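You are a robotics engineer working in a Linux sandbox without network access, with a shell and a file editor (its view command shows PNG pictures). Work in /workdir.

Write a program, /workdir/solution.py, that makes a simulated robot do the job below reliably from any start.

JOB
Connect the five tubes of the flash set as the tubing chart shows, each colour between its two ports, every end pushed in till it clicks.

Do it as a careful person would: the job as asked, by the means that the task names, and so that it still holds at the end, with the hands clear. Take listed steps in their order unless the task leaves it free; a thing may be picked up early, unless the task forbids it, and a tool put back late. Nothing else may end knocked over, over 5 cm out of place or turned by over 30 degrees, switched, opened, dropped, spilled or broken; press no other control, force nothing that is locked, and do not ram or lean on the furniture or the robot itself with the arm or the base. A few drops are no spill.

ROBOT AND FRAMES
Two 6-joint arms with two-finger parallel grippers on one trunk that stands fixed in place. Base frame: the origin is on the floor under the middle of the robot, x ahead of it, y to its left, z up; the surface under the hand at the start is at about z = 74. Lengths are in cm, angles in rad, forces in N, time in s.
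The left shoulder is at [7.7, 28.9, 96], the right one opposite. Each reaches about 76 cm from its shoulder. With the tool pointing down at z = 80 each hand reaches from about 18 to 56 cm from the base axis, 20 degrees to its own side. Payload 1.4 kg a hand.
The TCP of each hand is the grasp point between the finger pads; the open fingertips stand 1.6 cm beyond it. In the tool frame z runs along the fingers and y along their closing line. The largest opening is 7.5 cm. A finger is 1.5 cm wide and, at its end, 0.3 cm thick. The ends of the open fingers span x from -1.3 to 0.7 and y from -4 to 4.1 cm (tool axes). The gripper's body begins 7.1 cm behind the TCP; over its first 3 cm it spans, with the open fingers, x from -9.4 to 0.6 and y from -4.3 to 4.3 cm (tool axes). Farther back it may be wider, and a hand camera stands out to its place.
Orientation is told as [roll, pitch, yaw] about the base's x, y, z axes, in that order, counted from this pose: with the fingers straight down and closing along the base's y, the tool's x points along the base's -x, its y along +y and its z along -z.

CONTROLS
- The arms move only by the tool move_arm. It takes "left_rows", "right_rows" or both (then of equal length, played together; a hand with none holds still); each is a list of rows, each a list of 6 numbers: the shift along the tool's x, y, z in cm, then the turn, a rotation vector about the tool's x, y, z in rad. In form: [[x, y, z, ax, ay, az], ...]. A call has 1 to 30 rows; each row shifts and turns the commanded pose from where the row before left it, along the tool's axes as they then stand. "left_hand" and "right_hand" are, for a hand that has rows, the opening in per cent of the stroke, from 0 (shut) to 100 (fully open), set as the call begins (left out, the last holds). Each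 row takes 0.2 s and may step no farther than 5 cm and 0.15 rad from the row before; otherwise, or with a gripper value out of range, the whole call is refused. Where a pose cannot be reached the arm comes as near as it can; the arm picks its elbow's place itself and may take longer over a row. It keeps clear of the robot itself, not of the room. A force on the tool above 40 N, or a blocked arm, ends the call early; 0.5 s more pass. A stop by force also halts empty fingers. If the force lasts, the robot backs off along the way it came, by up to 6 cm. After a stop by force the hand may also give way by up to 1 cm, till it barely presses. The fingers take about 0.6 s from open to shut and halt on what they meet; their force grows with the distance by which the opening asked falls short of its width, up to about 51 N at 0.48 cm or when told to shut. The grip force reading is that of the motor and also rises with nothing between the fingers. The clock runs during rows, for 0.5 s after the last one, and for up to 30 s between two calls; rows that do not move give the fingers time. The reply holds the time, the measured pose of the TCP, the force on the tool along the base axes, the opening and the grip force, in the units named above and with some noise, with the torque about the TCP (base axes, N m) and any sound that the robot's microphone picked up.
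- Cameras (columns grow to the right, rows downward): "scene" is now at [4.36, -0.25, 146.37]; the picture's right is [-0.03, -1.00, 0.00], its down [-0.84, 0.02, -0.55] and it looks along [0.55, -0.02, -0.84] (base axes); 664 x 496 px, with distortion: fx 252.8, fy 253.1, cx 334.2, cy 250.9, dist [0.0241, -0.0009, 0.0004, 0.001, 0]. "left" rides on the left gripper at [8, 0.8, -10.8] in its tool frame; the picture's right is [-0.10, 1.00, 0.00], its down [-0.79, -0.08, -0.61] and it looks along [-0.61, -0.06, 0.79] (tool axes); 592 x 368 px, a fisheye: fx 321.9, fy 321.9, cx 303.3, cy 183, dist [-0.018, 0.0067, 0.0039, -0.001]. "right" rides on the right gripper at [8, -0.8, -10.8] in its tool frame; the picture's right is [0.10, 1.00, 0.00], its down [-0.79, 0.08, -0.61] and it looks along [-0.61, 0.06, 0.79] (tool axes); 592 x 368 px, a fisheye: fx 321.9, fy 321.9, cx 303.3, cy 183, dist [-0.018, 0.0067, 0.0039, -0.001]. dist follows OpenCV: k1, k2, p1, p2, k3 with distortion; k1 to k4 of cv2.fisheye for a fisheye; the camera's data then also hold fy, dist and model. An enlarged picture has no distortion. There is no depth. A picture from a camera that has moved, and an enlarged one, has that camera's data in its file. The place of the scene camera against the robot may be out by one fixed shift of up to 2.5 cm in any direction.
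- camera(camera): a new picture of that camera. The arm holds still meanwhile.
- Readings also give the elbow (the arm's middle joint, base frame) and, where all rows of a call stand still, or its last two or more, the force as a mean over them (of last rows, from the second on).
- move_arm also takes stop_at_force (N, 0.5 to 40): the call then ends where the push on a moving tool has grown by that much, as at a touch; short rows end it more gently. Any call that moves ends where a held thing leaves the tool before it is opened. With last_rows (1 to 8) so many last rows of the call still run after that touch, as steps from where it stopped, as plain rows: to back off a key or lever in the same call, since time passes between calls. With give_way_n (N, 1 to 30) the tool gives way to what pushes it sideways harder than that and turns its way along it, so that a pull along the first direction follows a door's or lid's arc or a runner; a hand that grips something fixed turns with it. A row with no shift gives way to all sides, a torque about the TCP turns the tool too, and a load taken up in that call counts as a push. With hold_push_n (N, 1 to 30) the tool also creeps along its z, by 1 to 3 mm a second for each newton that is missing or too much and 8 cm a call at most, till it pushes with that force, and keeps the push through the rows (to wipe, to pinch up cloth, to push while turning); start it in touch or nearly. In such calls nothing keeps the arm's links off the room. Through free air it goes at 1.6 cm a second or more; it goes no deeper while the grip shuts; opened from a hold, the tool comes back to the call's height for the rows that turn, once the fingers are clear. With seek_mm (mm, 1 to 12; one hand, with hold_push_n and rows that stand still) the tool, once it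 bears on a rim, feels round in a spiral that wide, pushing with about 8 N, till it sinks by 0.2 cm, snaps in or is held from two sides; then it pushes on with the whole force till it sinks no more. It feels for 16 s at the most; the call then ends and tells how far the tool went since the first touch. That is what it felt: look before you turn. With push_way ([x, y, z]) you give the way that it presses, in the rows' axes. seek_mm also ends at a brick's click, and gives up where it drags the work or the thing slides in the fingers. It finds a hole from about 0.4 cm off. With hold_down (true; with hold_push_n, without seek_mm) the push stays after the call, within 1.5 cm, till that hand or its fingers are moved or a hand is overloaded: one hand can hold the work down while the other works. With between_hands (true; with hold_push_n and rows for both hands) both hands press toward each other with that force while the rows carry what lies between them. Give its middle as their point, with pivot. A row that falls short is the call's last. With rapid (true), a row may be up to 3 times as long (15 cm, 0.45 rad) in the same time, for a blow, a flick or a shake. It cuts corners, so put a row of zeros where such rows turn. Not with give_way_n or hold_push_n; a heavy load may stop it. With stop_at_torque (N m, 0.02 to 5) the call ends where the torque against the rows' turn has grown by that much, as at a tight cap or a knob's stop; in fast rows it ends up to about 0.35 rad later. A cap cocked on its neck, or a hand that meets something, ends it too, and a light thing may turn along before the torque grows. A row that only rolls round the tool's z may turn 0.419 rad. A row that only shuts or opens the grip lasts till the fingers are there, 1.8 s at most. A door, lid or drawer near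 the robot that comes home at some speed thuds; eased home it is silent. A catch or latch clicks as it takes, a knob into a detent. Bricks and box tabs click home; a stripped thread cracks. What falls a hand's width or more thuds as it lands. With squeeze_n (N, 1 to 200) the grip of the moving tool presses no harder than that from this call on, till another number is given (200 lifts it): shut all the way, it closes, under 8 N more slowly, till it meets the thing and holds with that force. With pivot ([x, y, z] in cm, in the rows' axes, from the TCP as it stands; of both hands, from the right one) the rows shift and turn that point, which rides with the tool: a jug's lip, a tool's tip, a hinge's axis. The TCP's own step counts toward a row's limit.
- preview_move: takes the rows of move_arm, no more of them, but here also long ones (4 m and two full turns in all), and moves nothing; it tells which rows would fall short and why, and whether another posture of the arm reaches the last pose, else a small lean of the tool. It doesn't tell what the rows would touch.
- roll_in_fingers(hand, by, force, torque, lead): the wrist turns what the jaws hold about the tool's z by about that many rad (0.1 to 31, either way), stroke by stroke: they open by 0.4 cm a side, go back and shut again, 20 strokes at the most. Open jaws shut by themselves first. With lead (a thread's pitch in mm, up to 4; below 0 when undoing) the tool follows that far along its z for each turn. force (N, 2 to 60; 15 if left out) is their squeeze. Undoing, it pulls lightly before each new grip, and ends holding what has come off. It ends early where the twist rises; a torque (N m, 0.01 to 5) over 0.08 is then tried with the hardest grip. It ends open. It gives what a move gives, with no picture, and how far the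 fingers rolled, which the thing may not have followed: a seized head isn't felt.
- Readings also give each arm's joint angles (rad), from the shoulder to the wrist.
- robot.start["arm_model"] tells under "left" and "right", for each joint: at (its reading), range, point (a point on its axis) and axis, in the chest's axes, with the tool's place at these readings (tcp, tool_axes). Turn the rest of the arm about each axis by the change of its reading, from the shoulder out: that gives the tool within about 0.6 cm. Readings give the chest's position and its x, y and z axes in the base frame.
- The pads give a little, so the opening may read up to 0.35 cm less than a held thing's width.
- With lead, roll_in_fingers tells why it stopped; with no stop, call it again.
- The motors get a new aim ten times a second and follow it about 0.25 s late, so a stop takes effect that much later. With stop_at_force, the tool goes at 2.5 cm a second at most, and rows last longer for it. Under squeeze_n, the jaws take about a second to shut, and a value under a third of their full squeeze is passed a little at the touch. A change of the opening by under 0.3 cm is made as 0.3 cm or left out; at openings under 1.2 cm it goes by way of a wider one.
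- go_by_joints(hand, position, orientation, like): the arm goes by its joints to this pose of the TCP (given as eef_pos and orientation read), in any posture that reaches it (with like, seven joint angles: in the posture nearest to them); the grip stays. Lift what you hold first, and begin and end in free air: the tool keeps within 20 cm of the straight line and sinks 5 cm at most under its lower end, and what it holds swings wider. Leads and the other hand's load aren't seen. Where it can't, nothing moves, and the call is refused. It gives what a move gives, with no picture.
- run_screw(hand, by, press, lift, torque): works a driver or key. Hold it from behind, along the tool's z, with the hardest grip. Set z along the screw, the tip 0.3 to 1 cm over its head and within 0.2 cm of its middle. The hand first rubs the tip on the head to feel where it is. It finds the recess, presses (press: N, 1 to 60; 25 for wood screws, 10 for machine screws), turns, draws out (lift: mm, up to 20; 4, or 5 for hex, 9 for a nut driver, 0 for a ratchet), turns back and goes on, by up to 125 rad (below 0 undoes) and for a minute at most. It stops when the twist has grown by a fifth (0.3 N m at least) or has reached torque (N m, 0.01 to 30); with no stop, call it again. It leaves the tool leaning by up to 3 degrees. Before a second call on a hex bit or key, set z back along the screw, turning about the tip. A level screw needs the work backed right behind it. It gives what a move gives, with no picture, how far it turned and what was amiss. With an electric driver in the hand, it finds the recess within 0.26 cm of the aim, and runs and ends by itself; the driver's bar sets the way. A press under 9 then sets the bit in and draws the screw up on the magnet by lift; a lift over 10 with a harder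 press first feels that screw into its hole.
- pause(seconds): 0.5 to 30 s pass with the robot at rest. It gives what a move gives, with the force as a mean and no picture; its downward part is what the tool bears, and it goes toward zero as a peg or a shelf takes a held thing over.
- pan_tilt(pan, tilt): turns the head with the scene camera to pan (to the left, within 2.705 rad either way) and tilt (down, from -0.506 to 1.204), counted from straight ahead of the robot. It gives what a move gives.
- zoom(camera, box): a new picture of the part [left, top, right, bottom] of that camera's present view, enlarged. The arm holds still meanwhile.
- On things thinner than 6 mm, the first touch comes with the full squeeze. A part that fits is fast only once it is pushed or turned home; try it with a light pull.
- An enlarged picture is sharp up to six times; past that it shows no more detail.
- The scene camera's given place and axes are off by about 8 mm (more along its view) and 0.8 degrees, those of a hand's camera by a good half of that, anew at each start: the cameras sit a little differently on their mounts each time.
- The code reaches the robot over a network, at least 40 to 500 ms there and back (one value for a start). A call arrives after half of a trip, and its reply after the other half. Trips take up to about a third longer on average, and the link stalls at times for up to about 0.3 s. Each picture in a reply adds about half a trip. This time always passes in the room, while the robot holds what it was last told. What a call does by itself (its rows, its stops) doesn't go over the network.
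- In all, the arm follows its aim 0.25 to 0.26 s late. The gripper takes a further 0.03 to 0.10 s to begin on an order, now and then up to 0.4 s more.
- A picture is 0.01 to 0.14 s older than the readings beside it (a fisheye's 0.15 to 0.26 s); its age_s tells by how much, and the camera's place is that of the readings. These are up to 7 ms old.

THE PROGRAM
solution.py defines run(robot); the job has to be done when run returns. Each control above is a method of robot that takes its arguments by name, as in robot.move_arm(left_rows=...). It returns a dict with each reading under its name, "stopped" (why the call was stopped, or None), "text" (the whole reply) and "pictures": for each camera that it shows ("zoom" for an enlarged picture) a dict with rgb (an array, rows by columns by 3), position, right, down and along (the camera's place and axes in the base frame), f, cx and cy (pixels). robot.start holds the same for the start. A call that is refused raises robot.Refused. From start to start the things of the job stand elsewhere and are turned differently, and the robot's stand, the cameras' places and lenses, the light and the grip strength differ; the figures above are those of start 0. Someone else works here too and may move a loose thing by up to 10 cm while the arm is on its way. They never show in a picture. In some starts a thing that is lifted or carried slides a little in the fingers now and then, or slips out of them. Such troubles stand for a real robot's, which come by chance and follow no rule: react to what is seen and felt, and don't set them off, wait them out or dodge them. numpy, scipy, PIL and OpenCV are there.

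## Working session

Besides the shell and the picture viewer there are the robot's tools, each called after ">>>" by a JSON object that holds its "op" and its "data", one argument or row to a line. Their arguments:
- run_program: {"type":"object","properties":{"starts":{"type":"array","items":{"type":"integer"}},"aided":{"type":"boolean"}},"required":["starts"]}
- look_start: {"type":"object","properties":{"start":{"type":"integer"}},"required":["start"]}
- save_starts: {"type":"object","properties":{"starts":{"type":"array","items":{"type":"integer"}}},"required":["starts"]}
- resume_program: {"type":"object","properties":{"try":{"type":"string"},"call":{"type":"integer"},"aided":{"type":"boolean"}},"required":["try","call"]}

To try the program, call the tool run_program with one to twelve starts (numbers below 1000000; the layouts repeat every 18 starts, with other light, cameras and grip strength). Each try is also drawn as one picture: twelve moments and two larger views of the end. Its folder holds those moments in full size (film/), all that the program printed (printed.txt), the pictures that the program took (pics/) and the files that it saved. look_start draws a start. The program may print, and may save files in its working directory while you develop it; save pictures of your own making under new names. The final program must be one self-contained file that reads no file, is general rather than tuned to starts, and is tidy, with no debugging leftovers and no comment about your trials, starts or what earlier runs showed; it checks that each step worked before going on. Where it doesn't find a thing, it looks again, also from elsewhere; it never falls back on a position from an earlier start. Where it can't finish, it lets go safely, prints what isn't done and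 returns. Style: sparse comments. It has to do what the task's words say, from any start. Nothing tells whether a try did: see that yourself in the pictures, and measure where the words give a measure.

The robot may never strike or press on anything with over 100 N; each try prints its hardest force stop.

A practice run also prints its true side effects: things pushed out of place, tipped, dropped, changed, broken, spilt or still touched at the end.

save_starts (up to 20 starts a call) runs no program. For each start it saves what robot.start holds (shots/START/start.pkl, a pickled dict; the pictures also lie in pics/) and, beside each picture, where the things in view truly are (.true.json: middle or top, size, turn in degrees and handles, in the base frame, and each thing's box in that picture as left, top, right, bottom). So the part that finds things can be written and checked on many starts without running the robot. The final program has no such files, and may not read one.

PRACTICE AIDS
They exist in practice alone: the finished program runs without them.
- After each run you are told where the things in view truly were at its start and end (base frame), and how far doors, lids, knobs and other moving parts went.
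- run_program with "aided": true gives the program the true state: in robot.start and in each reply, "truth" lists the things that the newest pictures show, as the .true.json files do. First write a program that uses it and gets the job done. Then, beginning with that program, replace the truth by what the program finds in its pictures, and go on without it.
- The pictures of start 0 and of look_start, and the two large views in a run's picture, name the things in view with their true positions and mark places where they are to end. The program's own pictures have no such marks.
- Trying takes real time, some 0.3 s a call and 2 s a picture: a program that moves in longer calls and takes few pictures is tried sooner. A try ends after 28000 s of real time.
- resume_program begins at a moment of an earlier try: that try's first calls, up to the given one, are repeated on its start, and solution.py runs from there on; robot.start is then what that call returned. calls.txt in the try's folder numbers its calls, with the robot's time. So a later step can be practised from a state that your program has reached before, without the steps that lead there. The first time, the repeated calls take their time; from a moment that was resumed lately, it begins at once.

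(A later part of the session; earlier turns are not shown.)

View /workdir/stop_view.png

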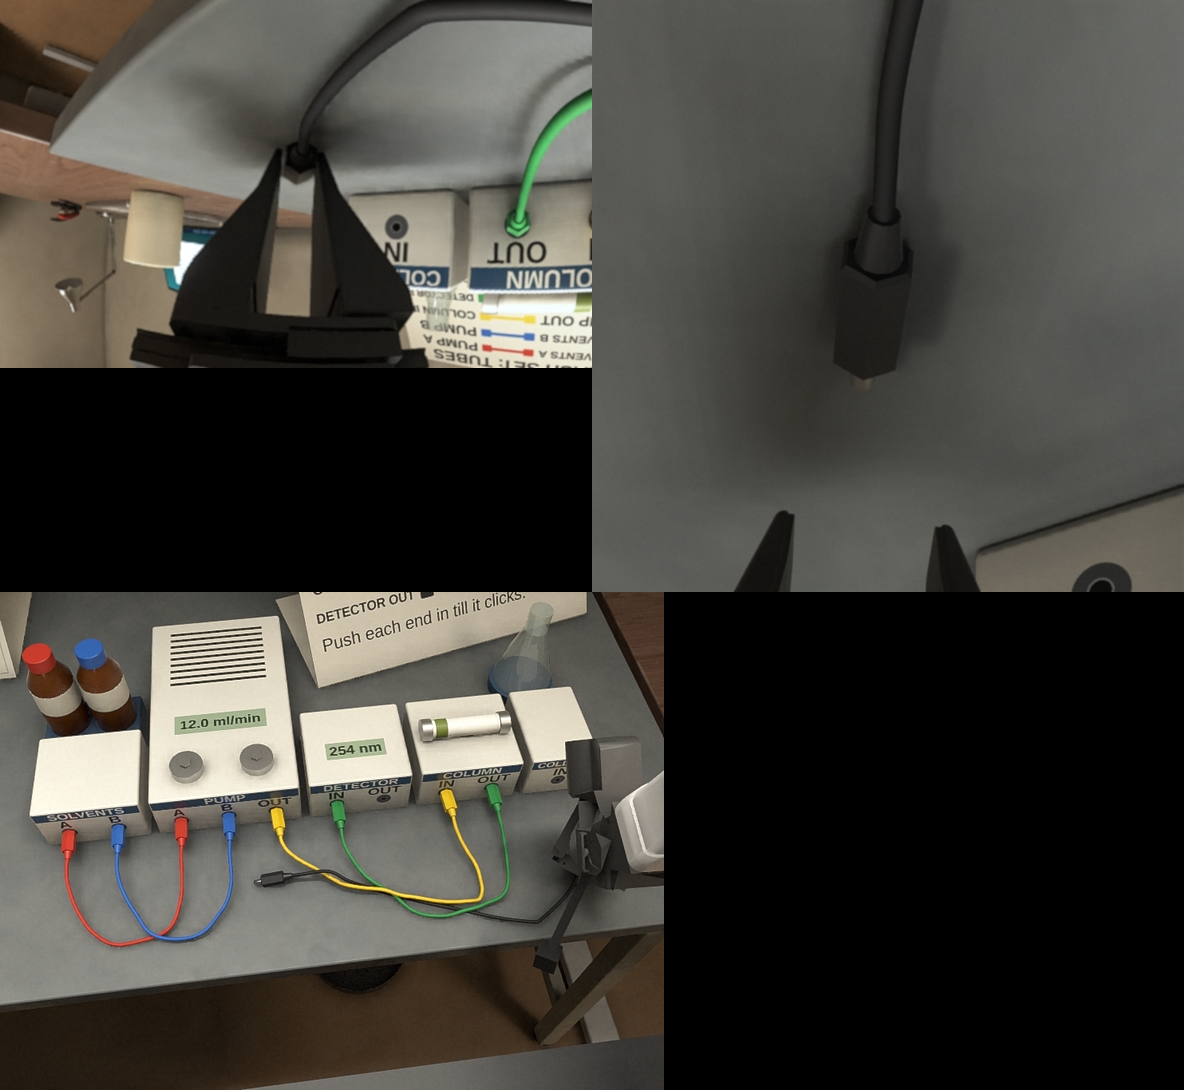

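>>> {"op": "run_program", "data": {
  "starts": [200003,200006,200007,200013,200014,200015,300011,300014,300015,300021,300022,300023]
}}

```text
start 200003: the program ran to its end; ended at 1598 s after 760 calls; force stops 0; side effects: none; picture: runs/034_start200003/film.png
truly, at the start (base frame, cm): red tube middle [45.9, 30.4, 74.3]; red tube end middle [44.5, 46.4, 74.6], turned -176.0 degrees; red tube end middle [47.3, 14.5, 74.6], turned -176.0 degrees; blue tube middle [36.5, -16.9, 74.3]; blue tube end middle [37.3, -1.0, 74.6], turned 177.0 degrees; blue tube end middle [35.6, -32.9, 74.6], turned 177.0 degrees; yellow tube middle [46.3, -14.0, 74.3]; yellow tube end middle [46.8, 5.7, 74.6], turned 179.0 degrees; yellow tube end middle [45.7, -33.7, 74.6], turned 179.0 degrees; green tube middle [38.5, 37.4, 74.3]; green tube end middle [42.8, 55.9, 74.6], turned 167.0 degrees; green tube end middle [34.3, 19.0, 74.6], turned 167.0 degrees; black tube middle [42.2, 7.1, 74.3]; black tube end middle [42.0, 27.4, 74.6], turned -180.0 degrees; black tube end middle [42.3, -13.1, 74.6], turned -180.0 degrees
truly, at the end (base frame, cm): red tube middle [39.0, 30.1, 75.3]; red tube end middle [47.2, 36.8, 76.6], turned -78.0 degrees; red tube end middle [47.2, 24.0, 76.6], turned -120.0 degrees; blue tube middle [39.0, 24.6, 75.3]; blue tube end middle [47.2, 31.2, 76.6], turned -81.0 degrees; blue tube end middle [47.2, 18.5, 76.5], turned -95.0 degrees; yellow tube middle [37.8, 2.6, 75.2]; yellow tube end middle [47.2, 13.0, 76.6], turned -173.0 degrees; yellow tube end middle [47.2, -7.2, 76.6], turned 10.0 degrees; green tube middle [38.6, -2.2, 75.3]; green tube end middle [47.2, 5.8, 76.6], turned 139.0 degrees; green tube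 end middle [47.2, -12.8, 76.6], turned -142.0 degrees; black tube middle [37.7, -10.7, 75.3]; black tube end middle [47.2, 0.2, 76.6], turned -137.0 degrees; black tube end middle [47.2, -21.0, 76.6], turned 85.0 degrees; mug middle [49.0, -55.0, 77.7], turned -50.0 degrees
All five tubes are connected.

start 200006: the program ran to its end; ended at 1238 s after 693 calls; force stops 0; side effects: none; picture: runs/034_start200006/film.png
truly, at the start (base frame, cm): red tube middle [37.9, 23.8, 74.3]; red tube end middle [38.4, 39.9, 74.6], turned 177.0 degrees; red tube end middle [37.3, 7.8, 74.6], turned 178.0 degrees; blue tube middle [40.7, -19.6, 74.3]; blue tube end middle [46.9, -4.9, 74.7], turned -129.0 degrees; blue tube end middle [35.1, -34.6, 74.6], turned 155.0 degrees; yellow tube middle [45.7, -18.1, 74.3]; yellow tube end middle [45.3, 1.6, 74.6], turned 179.0 degrees; yellow tube end middle [46.2, -37.8, 74.6], turned -178.0 degrees; green tube middle [41.4, 26.5, 74.3]; green tube end middle [42.0, 45.4, 74.6], turned 178.0 degrees; green tube end middle [40.8, 7.6, 74.6], turned 177.0 degrees; black tube middle [42.7, 0.7, 74.3]; black tube end middle [42.6, 20.9, 74.6], turned -178.0 degrees; black tube end middle [43.0, -19.5, 74.7], turned -89.0 degrees
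truly, at the end (base frame, cm): red tube middle [39.0, 20.0, 75.3]; red tube end middle [47.2, 26.8, 76.6], turned -88.0 degrees; red tube end middle [47.2, 14.0, 76.6], turned -162.0 degrees; blue tube middle [39.0, 14.4, 75.5]; blue tube end middle [47.2, 21.2, 76.6], turned 62.0 degrees; blue tube end middle [47.2, 8.5, 76.6], turned -66.0 degrees; yellow tube middle [37.9, -8.1, 75.2]; yellow tube end middle [47.2, 3.0, 76.6], turned -161.0 degrees; yellow tube end middle [47.2, -17.2, 76.6], turned -48.0 degrees; green tube middle [38.5, -13.2, 75.6]; green tube end middle [47.2, -4.2, 76.6], turned 92.0 degrees; green tube end middle [47.2, -22.8, 76.7], turned -19.0 degrees; black tube middle [37.8, -20.1, 75.4]; black tube end middle [47.2, -9.8, 76.6], turned -90.0 degrees; black tube end middle [47.2, -31.0, 76.6], turned 121.0 degrees; mug middle [49.0, -65.0, 77.7], turned -50.0 degrees
All five tubes are connected.

start 200007: the program ran to its end; ended at 1571 s after 740 calls; force stops 0; side effects: none; picture: runs/034_start200007/film.png
truly, at the start (base frame, cm): red tube middle [45.1, 23.2, 74.3]; red tube end middle [45.2, 39.2, 74.6], turned 179.0 degrees; red tube end middle [45.1, 7.1, 74.6], turned 179.0 degrees; blue tube middle [38.5, -28.8, 74.4]; blue tube end middle [33.3, -13.6, 74.7], turned -73.0 degrees; blue tube end middle [44.0, -43.8, 74.6], turned -172.0 degrees; yellow tube middle [36.5, -21.9, 74.3]; yellow tube end middle [40.0, -2.5, 74.6], turned -179.0 degrees; yellow tube end middle [33.2, -41.3, 74.6], turned -180.0 degrees; green tube middle [35.4, 25.7, 74.3]; green tube end middle [34.8, 44.6, 74.6], turned -178.0 degrees; green tube end middle [35.9, 6.8, 74.6], turned -179.0 degrees; black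 tube middle [41.0, -6.5, 74.3]; black tube end middle [41.4, 13.7, 74.6], turned 179.0 degrees; black tube end middle [40.6, -26.7, 74.6], turned 178.0 degrees
truly, at the end (base frame, cm): red tube middle [39.0, 20.1, 75.3]; red tube end middle [47.2, 26.8, 76.6], turned -74.0 degrees; red tube end middle [47.2, 14.0, 76.6], turned 86.0 degrees; blue tube middle [38.9, 14.6, 75.5]; blue tube end middle [47.2, 21.2, 76.6], turned -72.0 degrees; blue tube end middle [47.2, 8.5, 76.6], turned -89.0 degrees; yellow tube middle [37.8, -7.5, 75.3]; yellow tube end middle [47.2, 3.0, 76.6], turned 176.0 degrees; yellow tube end middle [47.2, -17.2, 76.6], turned -69.0 degrees; green tube middle [38.0, -13.8, 75.5]; green tube end middle [47.2, -4.2, 76.6], turned -81.0 degrees; green tube end middle [47.2, -22.8, 76.6], turned -83.0 degrees; black tube middle [37.8, -20.8, 75.0]; black tube end middle [47.2, -9.8, 76.6], turned -79.0 degrees; black tube end middle [47.2, -31.0, 76.6], turned -132.0 degrees; mug middle [49.0, -65.0, 77.7], turned -50.0 degrees
All five tubes are connected.

start 200013: the program ran to its end; ended at 1108 s after 638 calls; force stops 0; side effects: none; picture: runs/034_start200013/film.png
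truly, at the start (base frame, cm): red tube middle [42.1, 29.1, 74.3]; red tube end middle [46.7, 44.4, 74.6], turned 163.0 degrees; red tube end middle [37.6, 13.7, 74.6], turned 163.0 degrees; blue tube middle [43.5, -14.2, 74.3]; blue tube end middle [45.4, 1.7, 74.7], turned -98.0 degrees; blue tube end middle [40.9, -29.9, 74.7], turned -102.0 degrees; yellow tube middle [41.2, -21.4, 74.3]; yellow tube end middle [40.4, -1.7, 74.6], turned 176.0 degrees; yellow tube end middle [43.2, -41.0, 74.6], turned -177.0 degrees; green tube middle [44.9, 8.7, 74.3]; green tube end middle [44.2, 27.6, 74.6], turned -179.0 degrees; green tube end middle [45.7, -10.2, 74.6], turned 163.0 degrees; black tube middle [42.7, -3.4, 74.4]; black tube end middle [41.5, 16.8, 74.6], turned 162.0 degrees; black tube end middle [44.7, -23.6, 74.7], turned -87.0 degrees
truly, at the end (base frame, cm): red tube middle [39.0, 20.1, 75.4]; red tube end middle [47.2, 26.8, 76.6], turned -88.0 degrees; red tube end middle [47.2, 14.0, 76.6], turned -93.0 degrees; blue tube middle [39.0, 14.7, 75.6]; blue tube end middle [47.2, 21.2, 76.6], turned -99.0 degrees; blue tube end middle [47.2, 8.5, 76.6], turned -80.0 degrees; yellow tube middle [37.8, -7.3, 75.2]; yellow tube end middle [47.2, 3.0, 76.6], turned -117.0 degrees; yellow tube end middle [47.2, -17.2, 76.6], turned -98.0 degrees; green tube middle [38.1, -13.8, 75.4]; green tube end middle [47.2, -4.2, 76.6], turned -94.0 degrees; green tube end middle [47.2, -22.8, 76.6], turned -95.0 degrees; black tube middle [37.7, -20.8, 75.3]; black tube end middle [47.2, -9.8, 76.6], turned -109.0 degrees; black tube end middle [47.2, -31.0, 76.6], turned 133.0 degrees; mug middle [49.0, -65.0, 77.7], turned -50.0 degrees
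All five tubes are connected.

start 200014: the program ran to its end; ended at 1240 s after 682 calls; force stops 0; side effects: none; picture: runs/034_start200014/film.png
truly, at the start (base frame, cm): red tube middle [39.2, 30.1, 74.3]; red tube end middle [40.5, 46.1, 74.6], turned 175.0 degrees; red tube end middle [38.0, 14.1, 74.6], turned 175.0 degrees; blue tube middle [45.5, -18.3, 74.3]; blue tube end middle [45.1, -2.3, 74.6], turned -179.0 degrees; blue tube end middle [45.9, -34.2, 74.6], turned -178.0 degrees; yellow tube middle [38.7, -17.7, 74.3]; yellow tube end middle [40.2, 2.0, 74.6], turned 176.0 degrees; yellow tube end middle [37.1, -37.3, 74.6], turned 176.0 degrees; green tube middle [32.9, 17.1, 74.3]; green tube end middle [33.3, 36.0, 74.6], turned 179.0 degrees; green tube end middle [32.4, -1.9, 74.6], turned 178.0 degrees; black tube middle [47.4, 4.5, 74.3]; black tube end middle [47.2, 24.8, 74.6], turned -180.0 degrees; black tube end middle [47.5, -15.7, 74.6], turned 180.0 degrees
truly, at the end (base frame, cm): red tube middle [39.0, 20.4, 75.3]; red tube end middle [47.2, 26.8, 76.6], turned 6.0 degrees; red tube end middle [47.2, 14.0, 76.6], turned -103.0 degrees; blue tube middle [39.0, 14.6, 75.5]; blue tube end middle [47.2, 21.2, 76.6], turned 158.0 degrees; blue tube end middle [47.2, 8.5, 76.6], turned 94.0 degrees; yellow tube middle [37.8, -7.4, 75.3]; yellow tube end middle [47.2, 3.0, 76.6], turned 57.0 degrees; yellow tube end middle [47.2, -17.2, 76.6], turned 67.0 degrees; green tube middle [38.9, -15.2, 75.3]; green tube end middle [47.2, -4.2, 76.6], turned 84.0 degrees; green tube end middle [47.2, -22.8, 76.6], turned 126.0 degrees; black tube middle [37.8, -20.9, 75.3]; black tube end middle [47.2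, -9.8, 76.6], turned 70.0 degrees; black tube end middle [47.2, -31.0, 76.6], turned 87.0 degrees; mug middle [49.0, -65.0, 77.7], turned -50.0 degrees
All five tubes are connected.

start 200015: the program ran to its end; ended at 1418 s after 670 calls; force stops 0; side effects: none; picture: runs/034_start200015/film.png
truly, at the start (base frame, cm): red tube middle [39.9, 26.7, 74.3]; red tube end middle [42.9, 42.5, 74.6], turned 169.0 degrees; red tube end middle [37.0, 11.0, 74.6], turned 169.0 degrees; blue tube middle [33.2, -19.3, 74.3]; blue tube end middle [33.2, -3.3, 74.6], turned 180.0 degrees; blue tube end middle [33.2, -35.3, 74.6], turned -179.0 degrees; yellow tube middle [46.8, -16.8, 74.3]; yellow tube end middle [47.1, 2.9, 74.6], turned 180.0 degrees; yellow tube end middle [46.5, -36.6, 74.6], turned 179.0 degrees; green tube middle [44.9, 11.8, 74.3]; green tube end middle [43.9, 30.7, 74.6], turned -177.0 degrees; green tube end middle [45.9, -7.1, 74.6], turned -177.0 degrees; black tube middle [42.6, 1.8, 74.3]; black tube end middle [43.5, 22.0, 74.6], turned 178.0 degrees; black tube end middle [41.8, -18.4, 74.6], turned 177.0 degrees
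truly, at the end (base frame, cm): red tube middle [39.0, 25.1, 75.3]; red tube end middle [47.2, 31.8, 76.6], turned -88.0 degrees; red tube end middle [47.2, 19.0, 76.6], turned -100.0 degrees; blue tube middle [38.9, 19.7, 75.5]; blue tube end middle [47.2, 26.2, 76.6], turned 166.0 degrees; blue tube end middle [47.2, 13.5, 76.6], turned -80.0 degrees; yellow tube middle [37.7, -2.3, 75.4]; yellow tube end middle [47.2, 8.0, 76.6], turned -42.0 degrees; yellow tube end middle [47.2, -12.2, 76.6], turned -82.0 degrees; green tube middle [38.0, -8.8, 75.6]; green tube end middle [47.2, 0.8, 76.6], turned 90.0 degrees; green tube end middle [47.2, -17.8, 76.6], turned 87.0 degrees; black tube middle [37.7, -15.7, 75.2]; black tube end middle [47.2, -4.8, 76.6], turned 102.0 degrees; black tube end middle [47.2, -26.0, 76.6], turned 56.0 degrees; mug middle [49.0, -60.0, 77.7], turned -50.0 degrees
All five tubes are connected.

start 300011: the program ran to its end; ended at 1270 s after 689 calls; force stops 0; side effects: none; picture: runs/034_start300011/film.png
truly, at the start (base frame, cm): red tube middle [45.9, 30.4, 74.3]; red tube end middle [44.4, 46.4, 74.6], turned -176.0 degrees; red tube end middle [47.3, 14.5, 74.6], turned -176.0 degrees; blue tube middle [36.5, -16.9, 74.3]; blue tube end middle [37.3, -1.0, 74.6], turned 177.0 degrees; blue tube end middle [35.6, -32.9, 74.6], turned 177.0 degrees; yellow tube middle [46.3, -14.0, 74.3]; yellow tube end middle [46.8, 5.8, 74.6], turned 179.0 degrees; yellow tube end middle [45.7, -33.7, 74.6], turned 179.0 degrees; green tube middle [38.5, 37.4, 74.3]; green tube end middle [42.7, 55.9, 74.6], turned 167.0 degrees; green tube end middle [34.3, 19.0, 74.6], turned 167.0 degrees; black tube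 middle [42.2, 7.1, 74.3]; black tube end middle [42.0, 27.4, 74.6], turned -180.0 degrees; black tube end middle [42.3, -13.1, 74.6], turned -180.0 degrees
truly, at the end (base frame, cm): red tube middle [39.1, 29.6, 75.5]; red tube end middle [47.2, 36.8, 76.6], turned 34.0 degrees; red tube end middle [47.2, 24.0, 76.6], turned 46.0 degrees; blue tube middle [38.9, 24.5, 75.6]; blue tube end middle [47.2, 31.2, 76.6], turned 80.0 degrees; blue tube end middle [47.2, 18.5, 76.6], turned -92.0 degrees; yellow tube middle [39.5, 0.9, 75.3]; yellow tube end middle [47.2, 13.0, 76.6], turned 34.0 degrees; yellow tube end middle [47.2, -7.2, 76.6], turned 159.0 degrees; green tube middle [39.0, -3.4, 75.1]; green tube end middle [47.2, 5.8, 76.6], turned -92.0 degrees; green tube end middle [47.2, -12.7, 76.6], turned -140.0 degrees; black tube middle [38.2, -10.3, 75.4]; black tube end middle [47.2, 0.2, 76.6], turned 131.0 degrees; black tube end middle [47.2, -21.0, 76.6], turned 88.0 degrees; mug middle [49.0, -55.0, 77.7], turned -50.0 degrees
All five tubes are connected.

start 300014: the program ran to its end; ended at 1389 s after 740 calls; force stops 0; side effects: none; picture: runs/034_start300014/film.png
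truly, at the start (base frame, cm): red tube middle [37.8, 23.9, 74.3]; red tube end middle [38.4, 39.9, 74.6], turned 177.0 degrees; red tube end middle [37.3, 7.8, 74.6], turned 178.0 degrees; blue tube middle [40.7, -19.6, 74.3]; blue tube end middle [46.9, -4.9, 74.7], turned -129.0 degrees; blue tube end middle [35.1, -34.6, 74.6], turned 155.0 degrees; yellow tube middle [45.7, -18.1, 74.3]; yellow tube end middle [45.3, 1.6, 74.6], turned 179.0 degrees; yellow tube end middle [46.2, -37.8, 74.6], turned -178.0 degrees; green tube middle [41.4, 26.5, 74.3]; green tube end middle [42.0, 45.4, 74.6], turned 178.0 degrees; green tube end middle [40.8, 7.6, 74.6], turned 177.0 degrees; black tube middle [42.7, 0.7, 74.3]; black tube end middle [42.6, 20.9, 74.6], turned -178.0 degrees; black tube end middle [43.0, -19.5, 74.7], turned -89.0 degrees; mug middle [49.0, -65.0, 77.7], turned -50.0 degrees
truly, at the end (base frame, cm): red tube middle [39.0, 20.2, 75.4]; red tube end middle [47.2, 26.8, 76.6], turned 157.0 degrees; red tube end middle [47.2, 14.0, 76.6], turned 125.0 degrees; blue tube middle [39.2, 15.9, 75.6]; blue tube end middle [47.2, 21.2, 76.6], turned -90.0 degrees; blue tube end middle [47.2, 8.5, 76.6], turned -92.0 degrees; yellow tube middle [37.8, -7.1, 75.2]; yellow tube end middle [47.2, 3.0, 76.6], turned -99.0 degrees; yellow tube end middle [47.2, -17.2, 76.6], turned -62.0 degrees; green tube middle [38.2, -14.5, 75.3]; green tube end middle [47.2, -4.2, 76.6], turned 98.0 degrees; green tube end middle [47.2, -22.8, 76.6], turned 107.0 degrees; black tube middle [38.1, -18.4, 75.5]; black tube end middle [47.2, -9.8, 76.6], turned 105.0 degrees; black tube end middle [47.2, -30.9, 76.6], turned 100.0 degrees; mug middle [49.0, -65.0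, 77.7], turned -50.0 degrees
All five tubes are connected.

start 300015: the program ran to its end; ended at 1211 s after 667 calls; force stops 0; side effects: none; picture: runs/034_start300015/film.png
truly, at the start (base frame, cm): red tube middle [45.1, 23.2, 74.3]; red tube end middle [45.2, 39.2, 74.6], turned 179.0 degrees; red tube end middle [45.1, 7.1, 74.6], turned 179.0 degrees; blue tube middle [38.5, -28.8, 74.4]; blue tube end middle [33.3, -13.6, 74.7], turned -73.0 degrees; blue tube end middle [44.0, -43.8, 74.6], turned -172.0 degrees; yellow tube middle [36.5, -21.9, 74.3]; yellow tube end middle [40.0, -2.5, 74.6], turned -179.0 degrees; yellow tube end middle [33.2, -41.3, 74.6], turned -180.0 degrees; green tube middle [35.4, 25.7, 74.3]; green tube end middle [34.8, 44.6, 74.6], turned -178.0 degrees; green tube end middle [35.9, 6.8, 74.6], turned -179.0 degrees; black tube middle [41.0, -6.5, 74.3]; black tube end middle [41.4, 13.7, 74.6], turned 179.0 degrees; black tube end middle [40.6, -26.7, 74.6], turned 178.0 degrees
truly, at the end (base frame, cm): red tube middle [39.0, 20.2, 75.4]; red tube end middle [47.2, 26.8, 76.6], turned 85.0 degrees; red tube end middle [47.2, 14.0, 76.6], turned 114.0 degrees; blue tube middle [39.1, 15.2, 75.3]; blue tube end middle [47.2, 21.2, 76.6], turned -72.0 degrees; blue tube end middle [47.2, 8.5, 76.6], turned 106.0 degrees; yellow tube middle [37.8, -7.4, 75.2]; yellow tube end middle [47.2, 3.0, 76.6], turned 30.0 degrees; yellow tube end middle [47.2, -17.2, 76.6], turned 94.0 degrees; green tube middle [38.0, -13.9, 75.5]; green tube end middle [47.2, -4.2, 76.6], turned 170.0 degrees; green tube end middle [47.2, -22.8, 76.6], turned 81.0 degrees; black tube middle [37.7, -20.7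, 75.2]; black tube end middle [47.2, -9.8, 76.6], turned 91.0 degrees; black tube end middle [47.2, -31.0, 76.6], turned 81.0 degrees; mug middle [49.0, -65.0, 77.7], turned -50.0 degrees
All five tubes are connected.

start 300021: the program ran to its end; ended at 1078 s after 640 calls; force stops 0; side effects: none; picture: runs/034_start300021/film.png
truly, at the start (base frame, cm): red tube middle [42.1, 29.1, 74.3]; red tube end middle [46.7, 44.4, 74.6], turned 163.0 degrees; red tube end middle [37.6, 13.7, 74.6], turned 163.0 degrees; blue tube middle [43.5, -14.2, 74.3]; blue tube end middle [45.4, 1.7, 74.7], turned -98.0 degrees; blue tube end middle [40.9, -29.9, 74.7], turned -102.0 degrees; yellow tube middle [41.2, -21.4, 74.3]; yellow tube end middle [40.4, -1.7, 74.6], turned 176.0 degrees; yellow tube end middle [43.2, -41.0, 74.6], turned -177.0 degrees; green tube middle [44.9, 8.7, 74.3]; green tube end middle [44.2, 27.6, 74.6], turned -179.0 degrees; green tube end middle [45.7, -10.2, 74.6], turned 163.0 degrees; black tube middle [42.7, -3.4, 74.4]; black tube end middle [41.5, 16.8, 74.6], turned 162.0 degrees; black tube end middle [44.7, -23.6, 74.7], turned -87.0 degrees
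truly, at the end (base frame, cm): red tube middle [39.0, 20.1, 75.3]; red tube end middle [47.2, 26.8, 76.6], turned 105.0 degrees; red tube end middle [47.2, 14.0, 76.6], turned 108.0 degrees; blue tube middle [38.9, 15.0, 75.5]; blue tube end middle [47.2, 21.2, 76.6], turned -90.0 degrees; blue tube end middle [47.2, 8.5, 76.6], turned -92.0 degrees; yellow tube middle [37.8, -7.4, 75.1]; yellow tube end middle [47.2, 3.0, 76.5], turned -74.0 degrees; yellow tube end middle [47.2, -17.2, 76.6], turned -97.0 degrees; green tube middle [38.1, -13.8, 75.4]; green tube end middle [47.2, -4.2, 76.6], turned -110.0 degrees; green tube end middle [47.2, -22.8, 76.6], turned 59.0 degrees; black tube middle [37.7, -20.6, 75.4]; black tube end middle [47.2, -9.8, 76.6], turned -176.0 degrees; black tube end middle [47.2, -31.0, 76.6], turned -132.0 degrees; mug middle [49.0, -65.0, 77.7], turned -50.0 degrees
All five tubes are connected.

start 300022: the program ran to its end; ended at 1202 s after 662 calls; force stops 0; side effects: none; picture: runs/034_start300022/film.png
truly, at the start (base frame, cm): red tube middle [39.2, 30.1, 74.3]; red tube end middle [40.5, 46.1, 74.6], turned 175.0 degrees; red tube end middle [38.0, 14.1, 74.6], turned 175.0 degrees; blue tube middle [45.5, -18.3, 74.3]; blue tube end middle [45.1, -2.3, 74.6], turned -179.0 degrees; blue tube end middle [45.9, -34.2, 74.6], turned -178.0 degrees; yellow tube middle [38.7, -17.7, 74.3]; yellow tube end middle [40.2, 2.0, 74.6], turned 176.0 degrees; yellow tube end middle [37.1, -37.3, 74.6], turned 176.0 degrees; green tube middle [32.9, 17.1, 74.3]; green tube end middle [33.3, 36.0, 74.6], turned 179.0 degrees; green tube end middle [32.4, -1.9, 74.6], turned 178.0 degrees; black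 tube middle [47.4, 4.5, 74.3]; black tube end middle [47.2, 24.8, 74.6], turned -180.0 degrees; black tube end middle [47.5, -15.7, 74.6], turned 180.0 degrees
truly, at the end (base frame, cm): red tube middle [39.0, 20.1, 75.3]; red tube end middle [47.2, 26.8, 76.6], turned -85.0 degrees; red tube end middle [47.2, 14.0, 76.6], turned 96.0 degrees; blue tube middle [39.0, 14.7, 75.5]; blue tube end middle [47.2, 21.2, 76.6], turned -134.0 degrees; blue tube end middle [47.2, 8.5, 76.6], turned 124.0 degrees; yellow tube middle [37.8, -7.4, 75.3]; yellow tube end middle [47.2, 3.0, 76.6], turned -84.0 degrees; yellow tube end middle [47.2, -17.2, 76.6], turned -57.0 degrees; green tube middle [38.8, -15.3, 75.2]; green tube end middle [47.2, -4.2, 76.6], turned 51.0 degrees; green tube end middle [47.2, -22.8, 76.6], turned 108.0 degrees; black tube middle [37.9, -20.8, 75.3]; black tube end middle [47.2, -9.8, 76.6], turned 120.0 degrees; black tube end middle [47.2, -31.0, 76.6], turned 82.0 degrees; mug middle [49.0, -65.0, 77.7], turned -50.0 degrees
All five tubes are connected.

start 300023: the program ran to its end; ended at 1056 s after 621 calls; force stops 0; side effects: none; picture: runs/034_start300023/film.png
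truly, at the start (base frame, cm): red tube middle [39.9, 26.7, 74.3]; red tube end middle [42.9, 42.5, 74.6], turned 169.0 degrees; red tube end middle [37.0, 11.0, 74.6], turned 169.0 degrees; blue tube middle [33.2, -19.3, 74.3]; blue tube end middle [33.2, -3.3, 74.6], turned 180.0 degrees; blue tube end middle [33.2, -35.3, 74.6], turned -179.0 degrees; yellow tube middle [46.8, -16.8, 74.3]; yellow tube end middle [47.1, 2.9, 74.6], turned 180.0 degrees; yellow tube end middle [46.5, -36.6, 74.6], turned 179.0 degrees; green tube middle [44.9, 11.8, 74.3]; green tube end middle [43.9, 30.7, 74.6], turned -177.0 degrees; green tube end middle [45.9, -7.1, 74.6], turned -177.0 degrees; black tube middle [42.6, 1.8, 74.3]; black tube end middle [43.5, 22.0, 74.6], turned 178.0 degrees; black tube end middle [41.8, -18.4, 74.6], turned 177.0 degrees
truly, at the end (base frame, cm): red tube middle [39.0, 25.1, 75.4]; red tube end middle [47.2, 31.8, 76.6], turned 170.0 degrees; red tube end middle [47.2, 19.0, 76.6], turned -62.0 degrees; blue tube middle [38.9, 19.6, 75.6]; blue tube end middle [47.2, 26.2, 76.6], turned 94.0 degrees; blue tube end middle [47.2, 13.5, 76.6], turned -30.0 degrees; yellow tube middle [37.8, -2.4, 75.2]; yellow tube end middle [47.2, 8.0, 76.6], turned -179.0 degrees; yellow tube end middle [47.2, -12.2, 76.6], turned -40.0 degrees; green tube middle [38.2, -9.2, 75.3]; green tube end middle [47.2, 0.8, 76.6], turned 164.0 degrees; green tube end middle [47.2, -17.8, 76.6], turned 90.0 degrees; black tube middle [37.7, -15.8, 75.3]; black tube end middle [47.2, -4.8, 76.6], turned -103.0 degrees; black tube end middle [47.2, -26.0, 76.6], turned -16.0 degrees; mug middle [49.0, -60.0, 77.7], turned -50.0 degrees
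All five tubes are connected.
```

```bash
cd /workdir && cmp solution.py final_v2.py && for d in runs/030_* runs/034_*; do cmp -s solution.py $d/solution.py && echo -n "same " || echo -n "DIFF($d) "; done; echo; grep -n -E "open\(|pickle|DBG|truth" solution.py; python - <<'EOF'
import glob
from PIL import Image, ImageDraw
R=sorted(glob.glob('/workdir/runs/034_*'))
sheet=Image.new('RGB',(3*520,4*300))
for i,r in enumerate(R):
    f=sorted(glob.glob(r+'/film/*'))
    f=[x for x in f if x.endswith(('png','jpg'))]
    if i==0: print([x.split('/')[-1] for x in f])
    im=Image.open(r+'/film.png').convert('RGB').crop((1000,430,1230,570)).resize((520,300),Image.LANCZOS)
    s=[x for x in f if 'end' not in x.split('/')[-1]]
    full=Image.open(s[-1]).convert('RGB')
    w,h=full.size
    im=full.crop((int(.2*w),int(.3*h),int(.85*w),int(.8*h))).resize((520,300),Image.LANCZOS)
    ImageDraw.Draw(im).text((4,4),r.split('start')[-1],fill='yellow')
    sheet.paste(im,(i%3*520,i//3*300))
sheet.save('/workdir/ends_034.png')
EOF
```

```text
same same same same same same same same same same same same same same same same same same same same same same same same 
['00_0s.png', '01_47s.png', '02_116s.png', '03_169s.png', '04_238s.png', '05_391s.png', '06_541s.png', '07_832s.png', '08_975s.png', '09_1140s.png', '10_1406s.png', '11_1598s.png']
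```

View /workdir/ends_034.png

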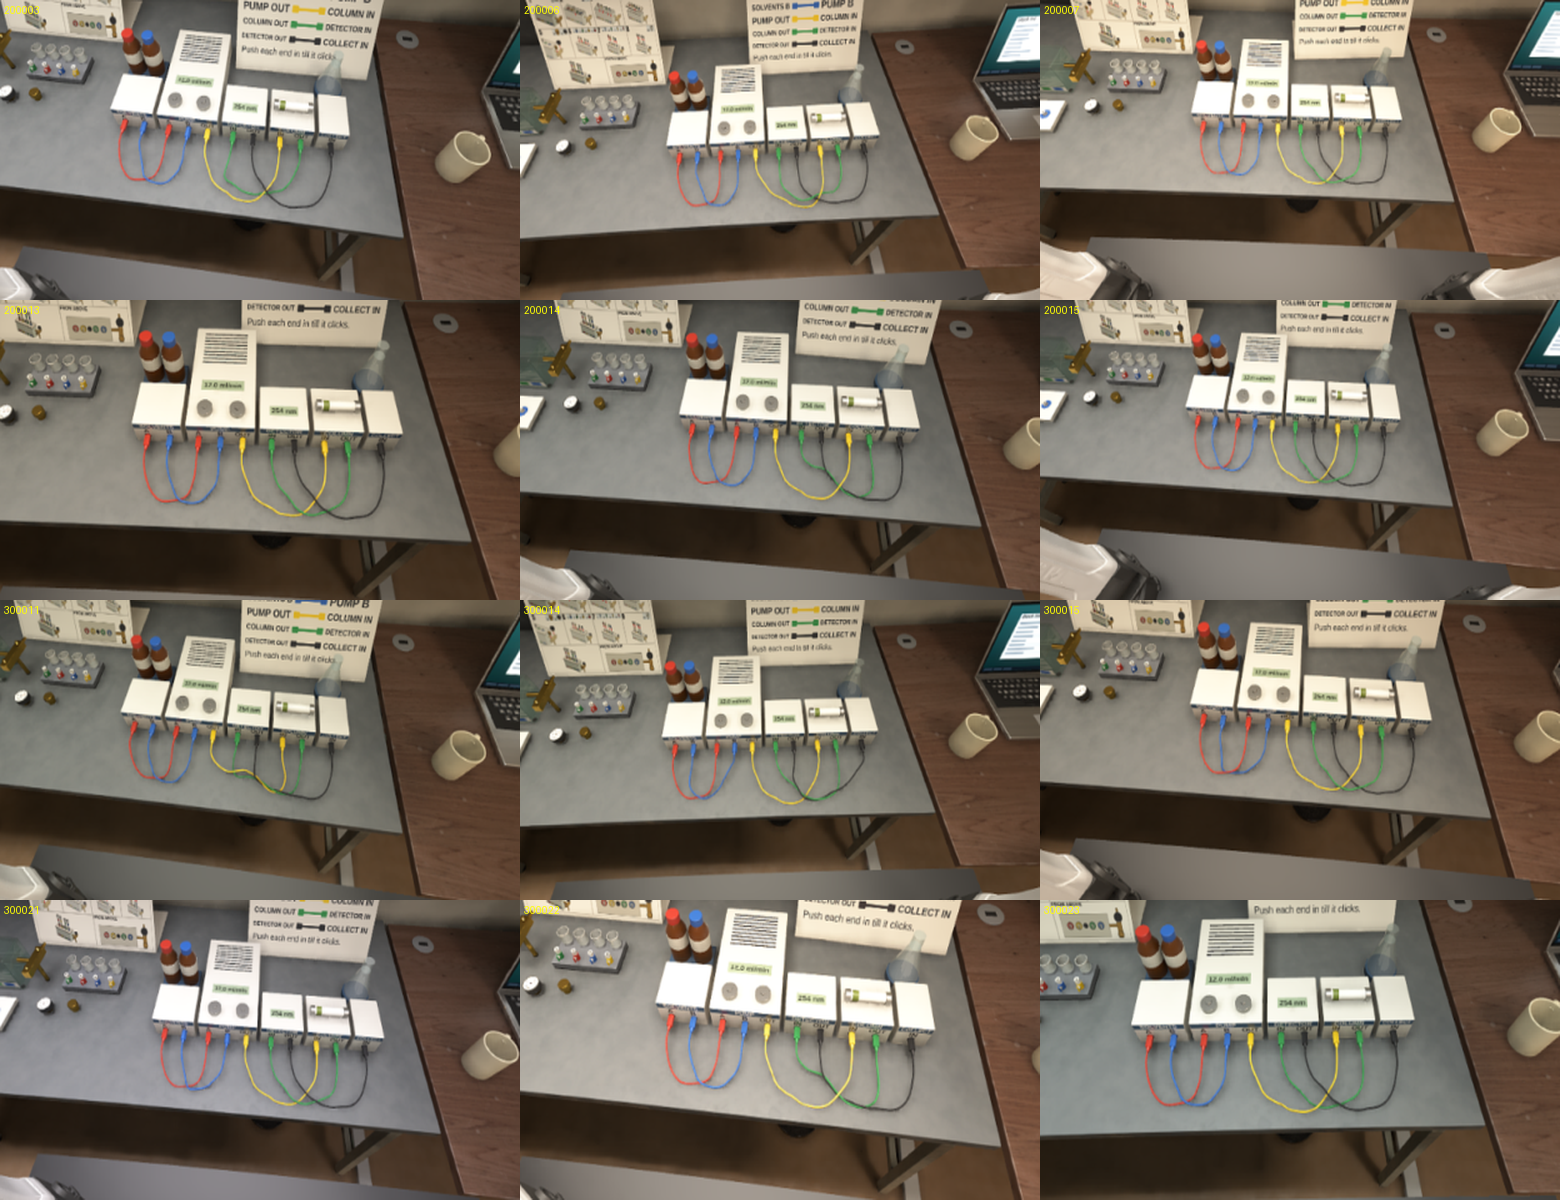

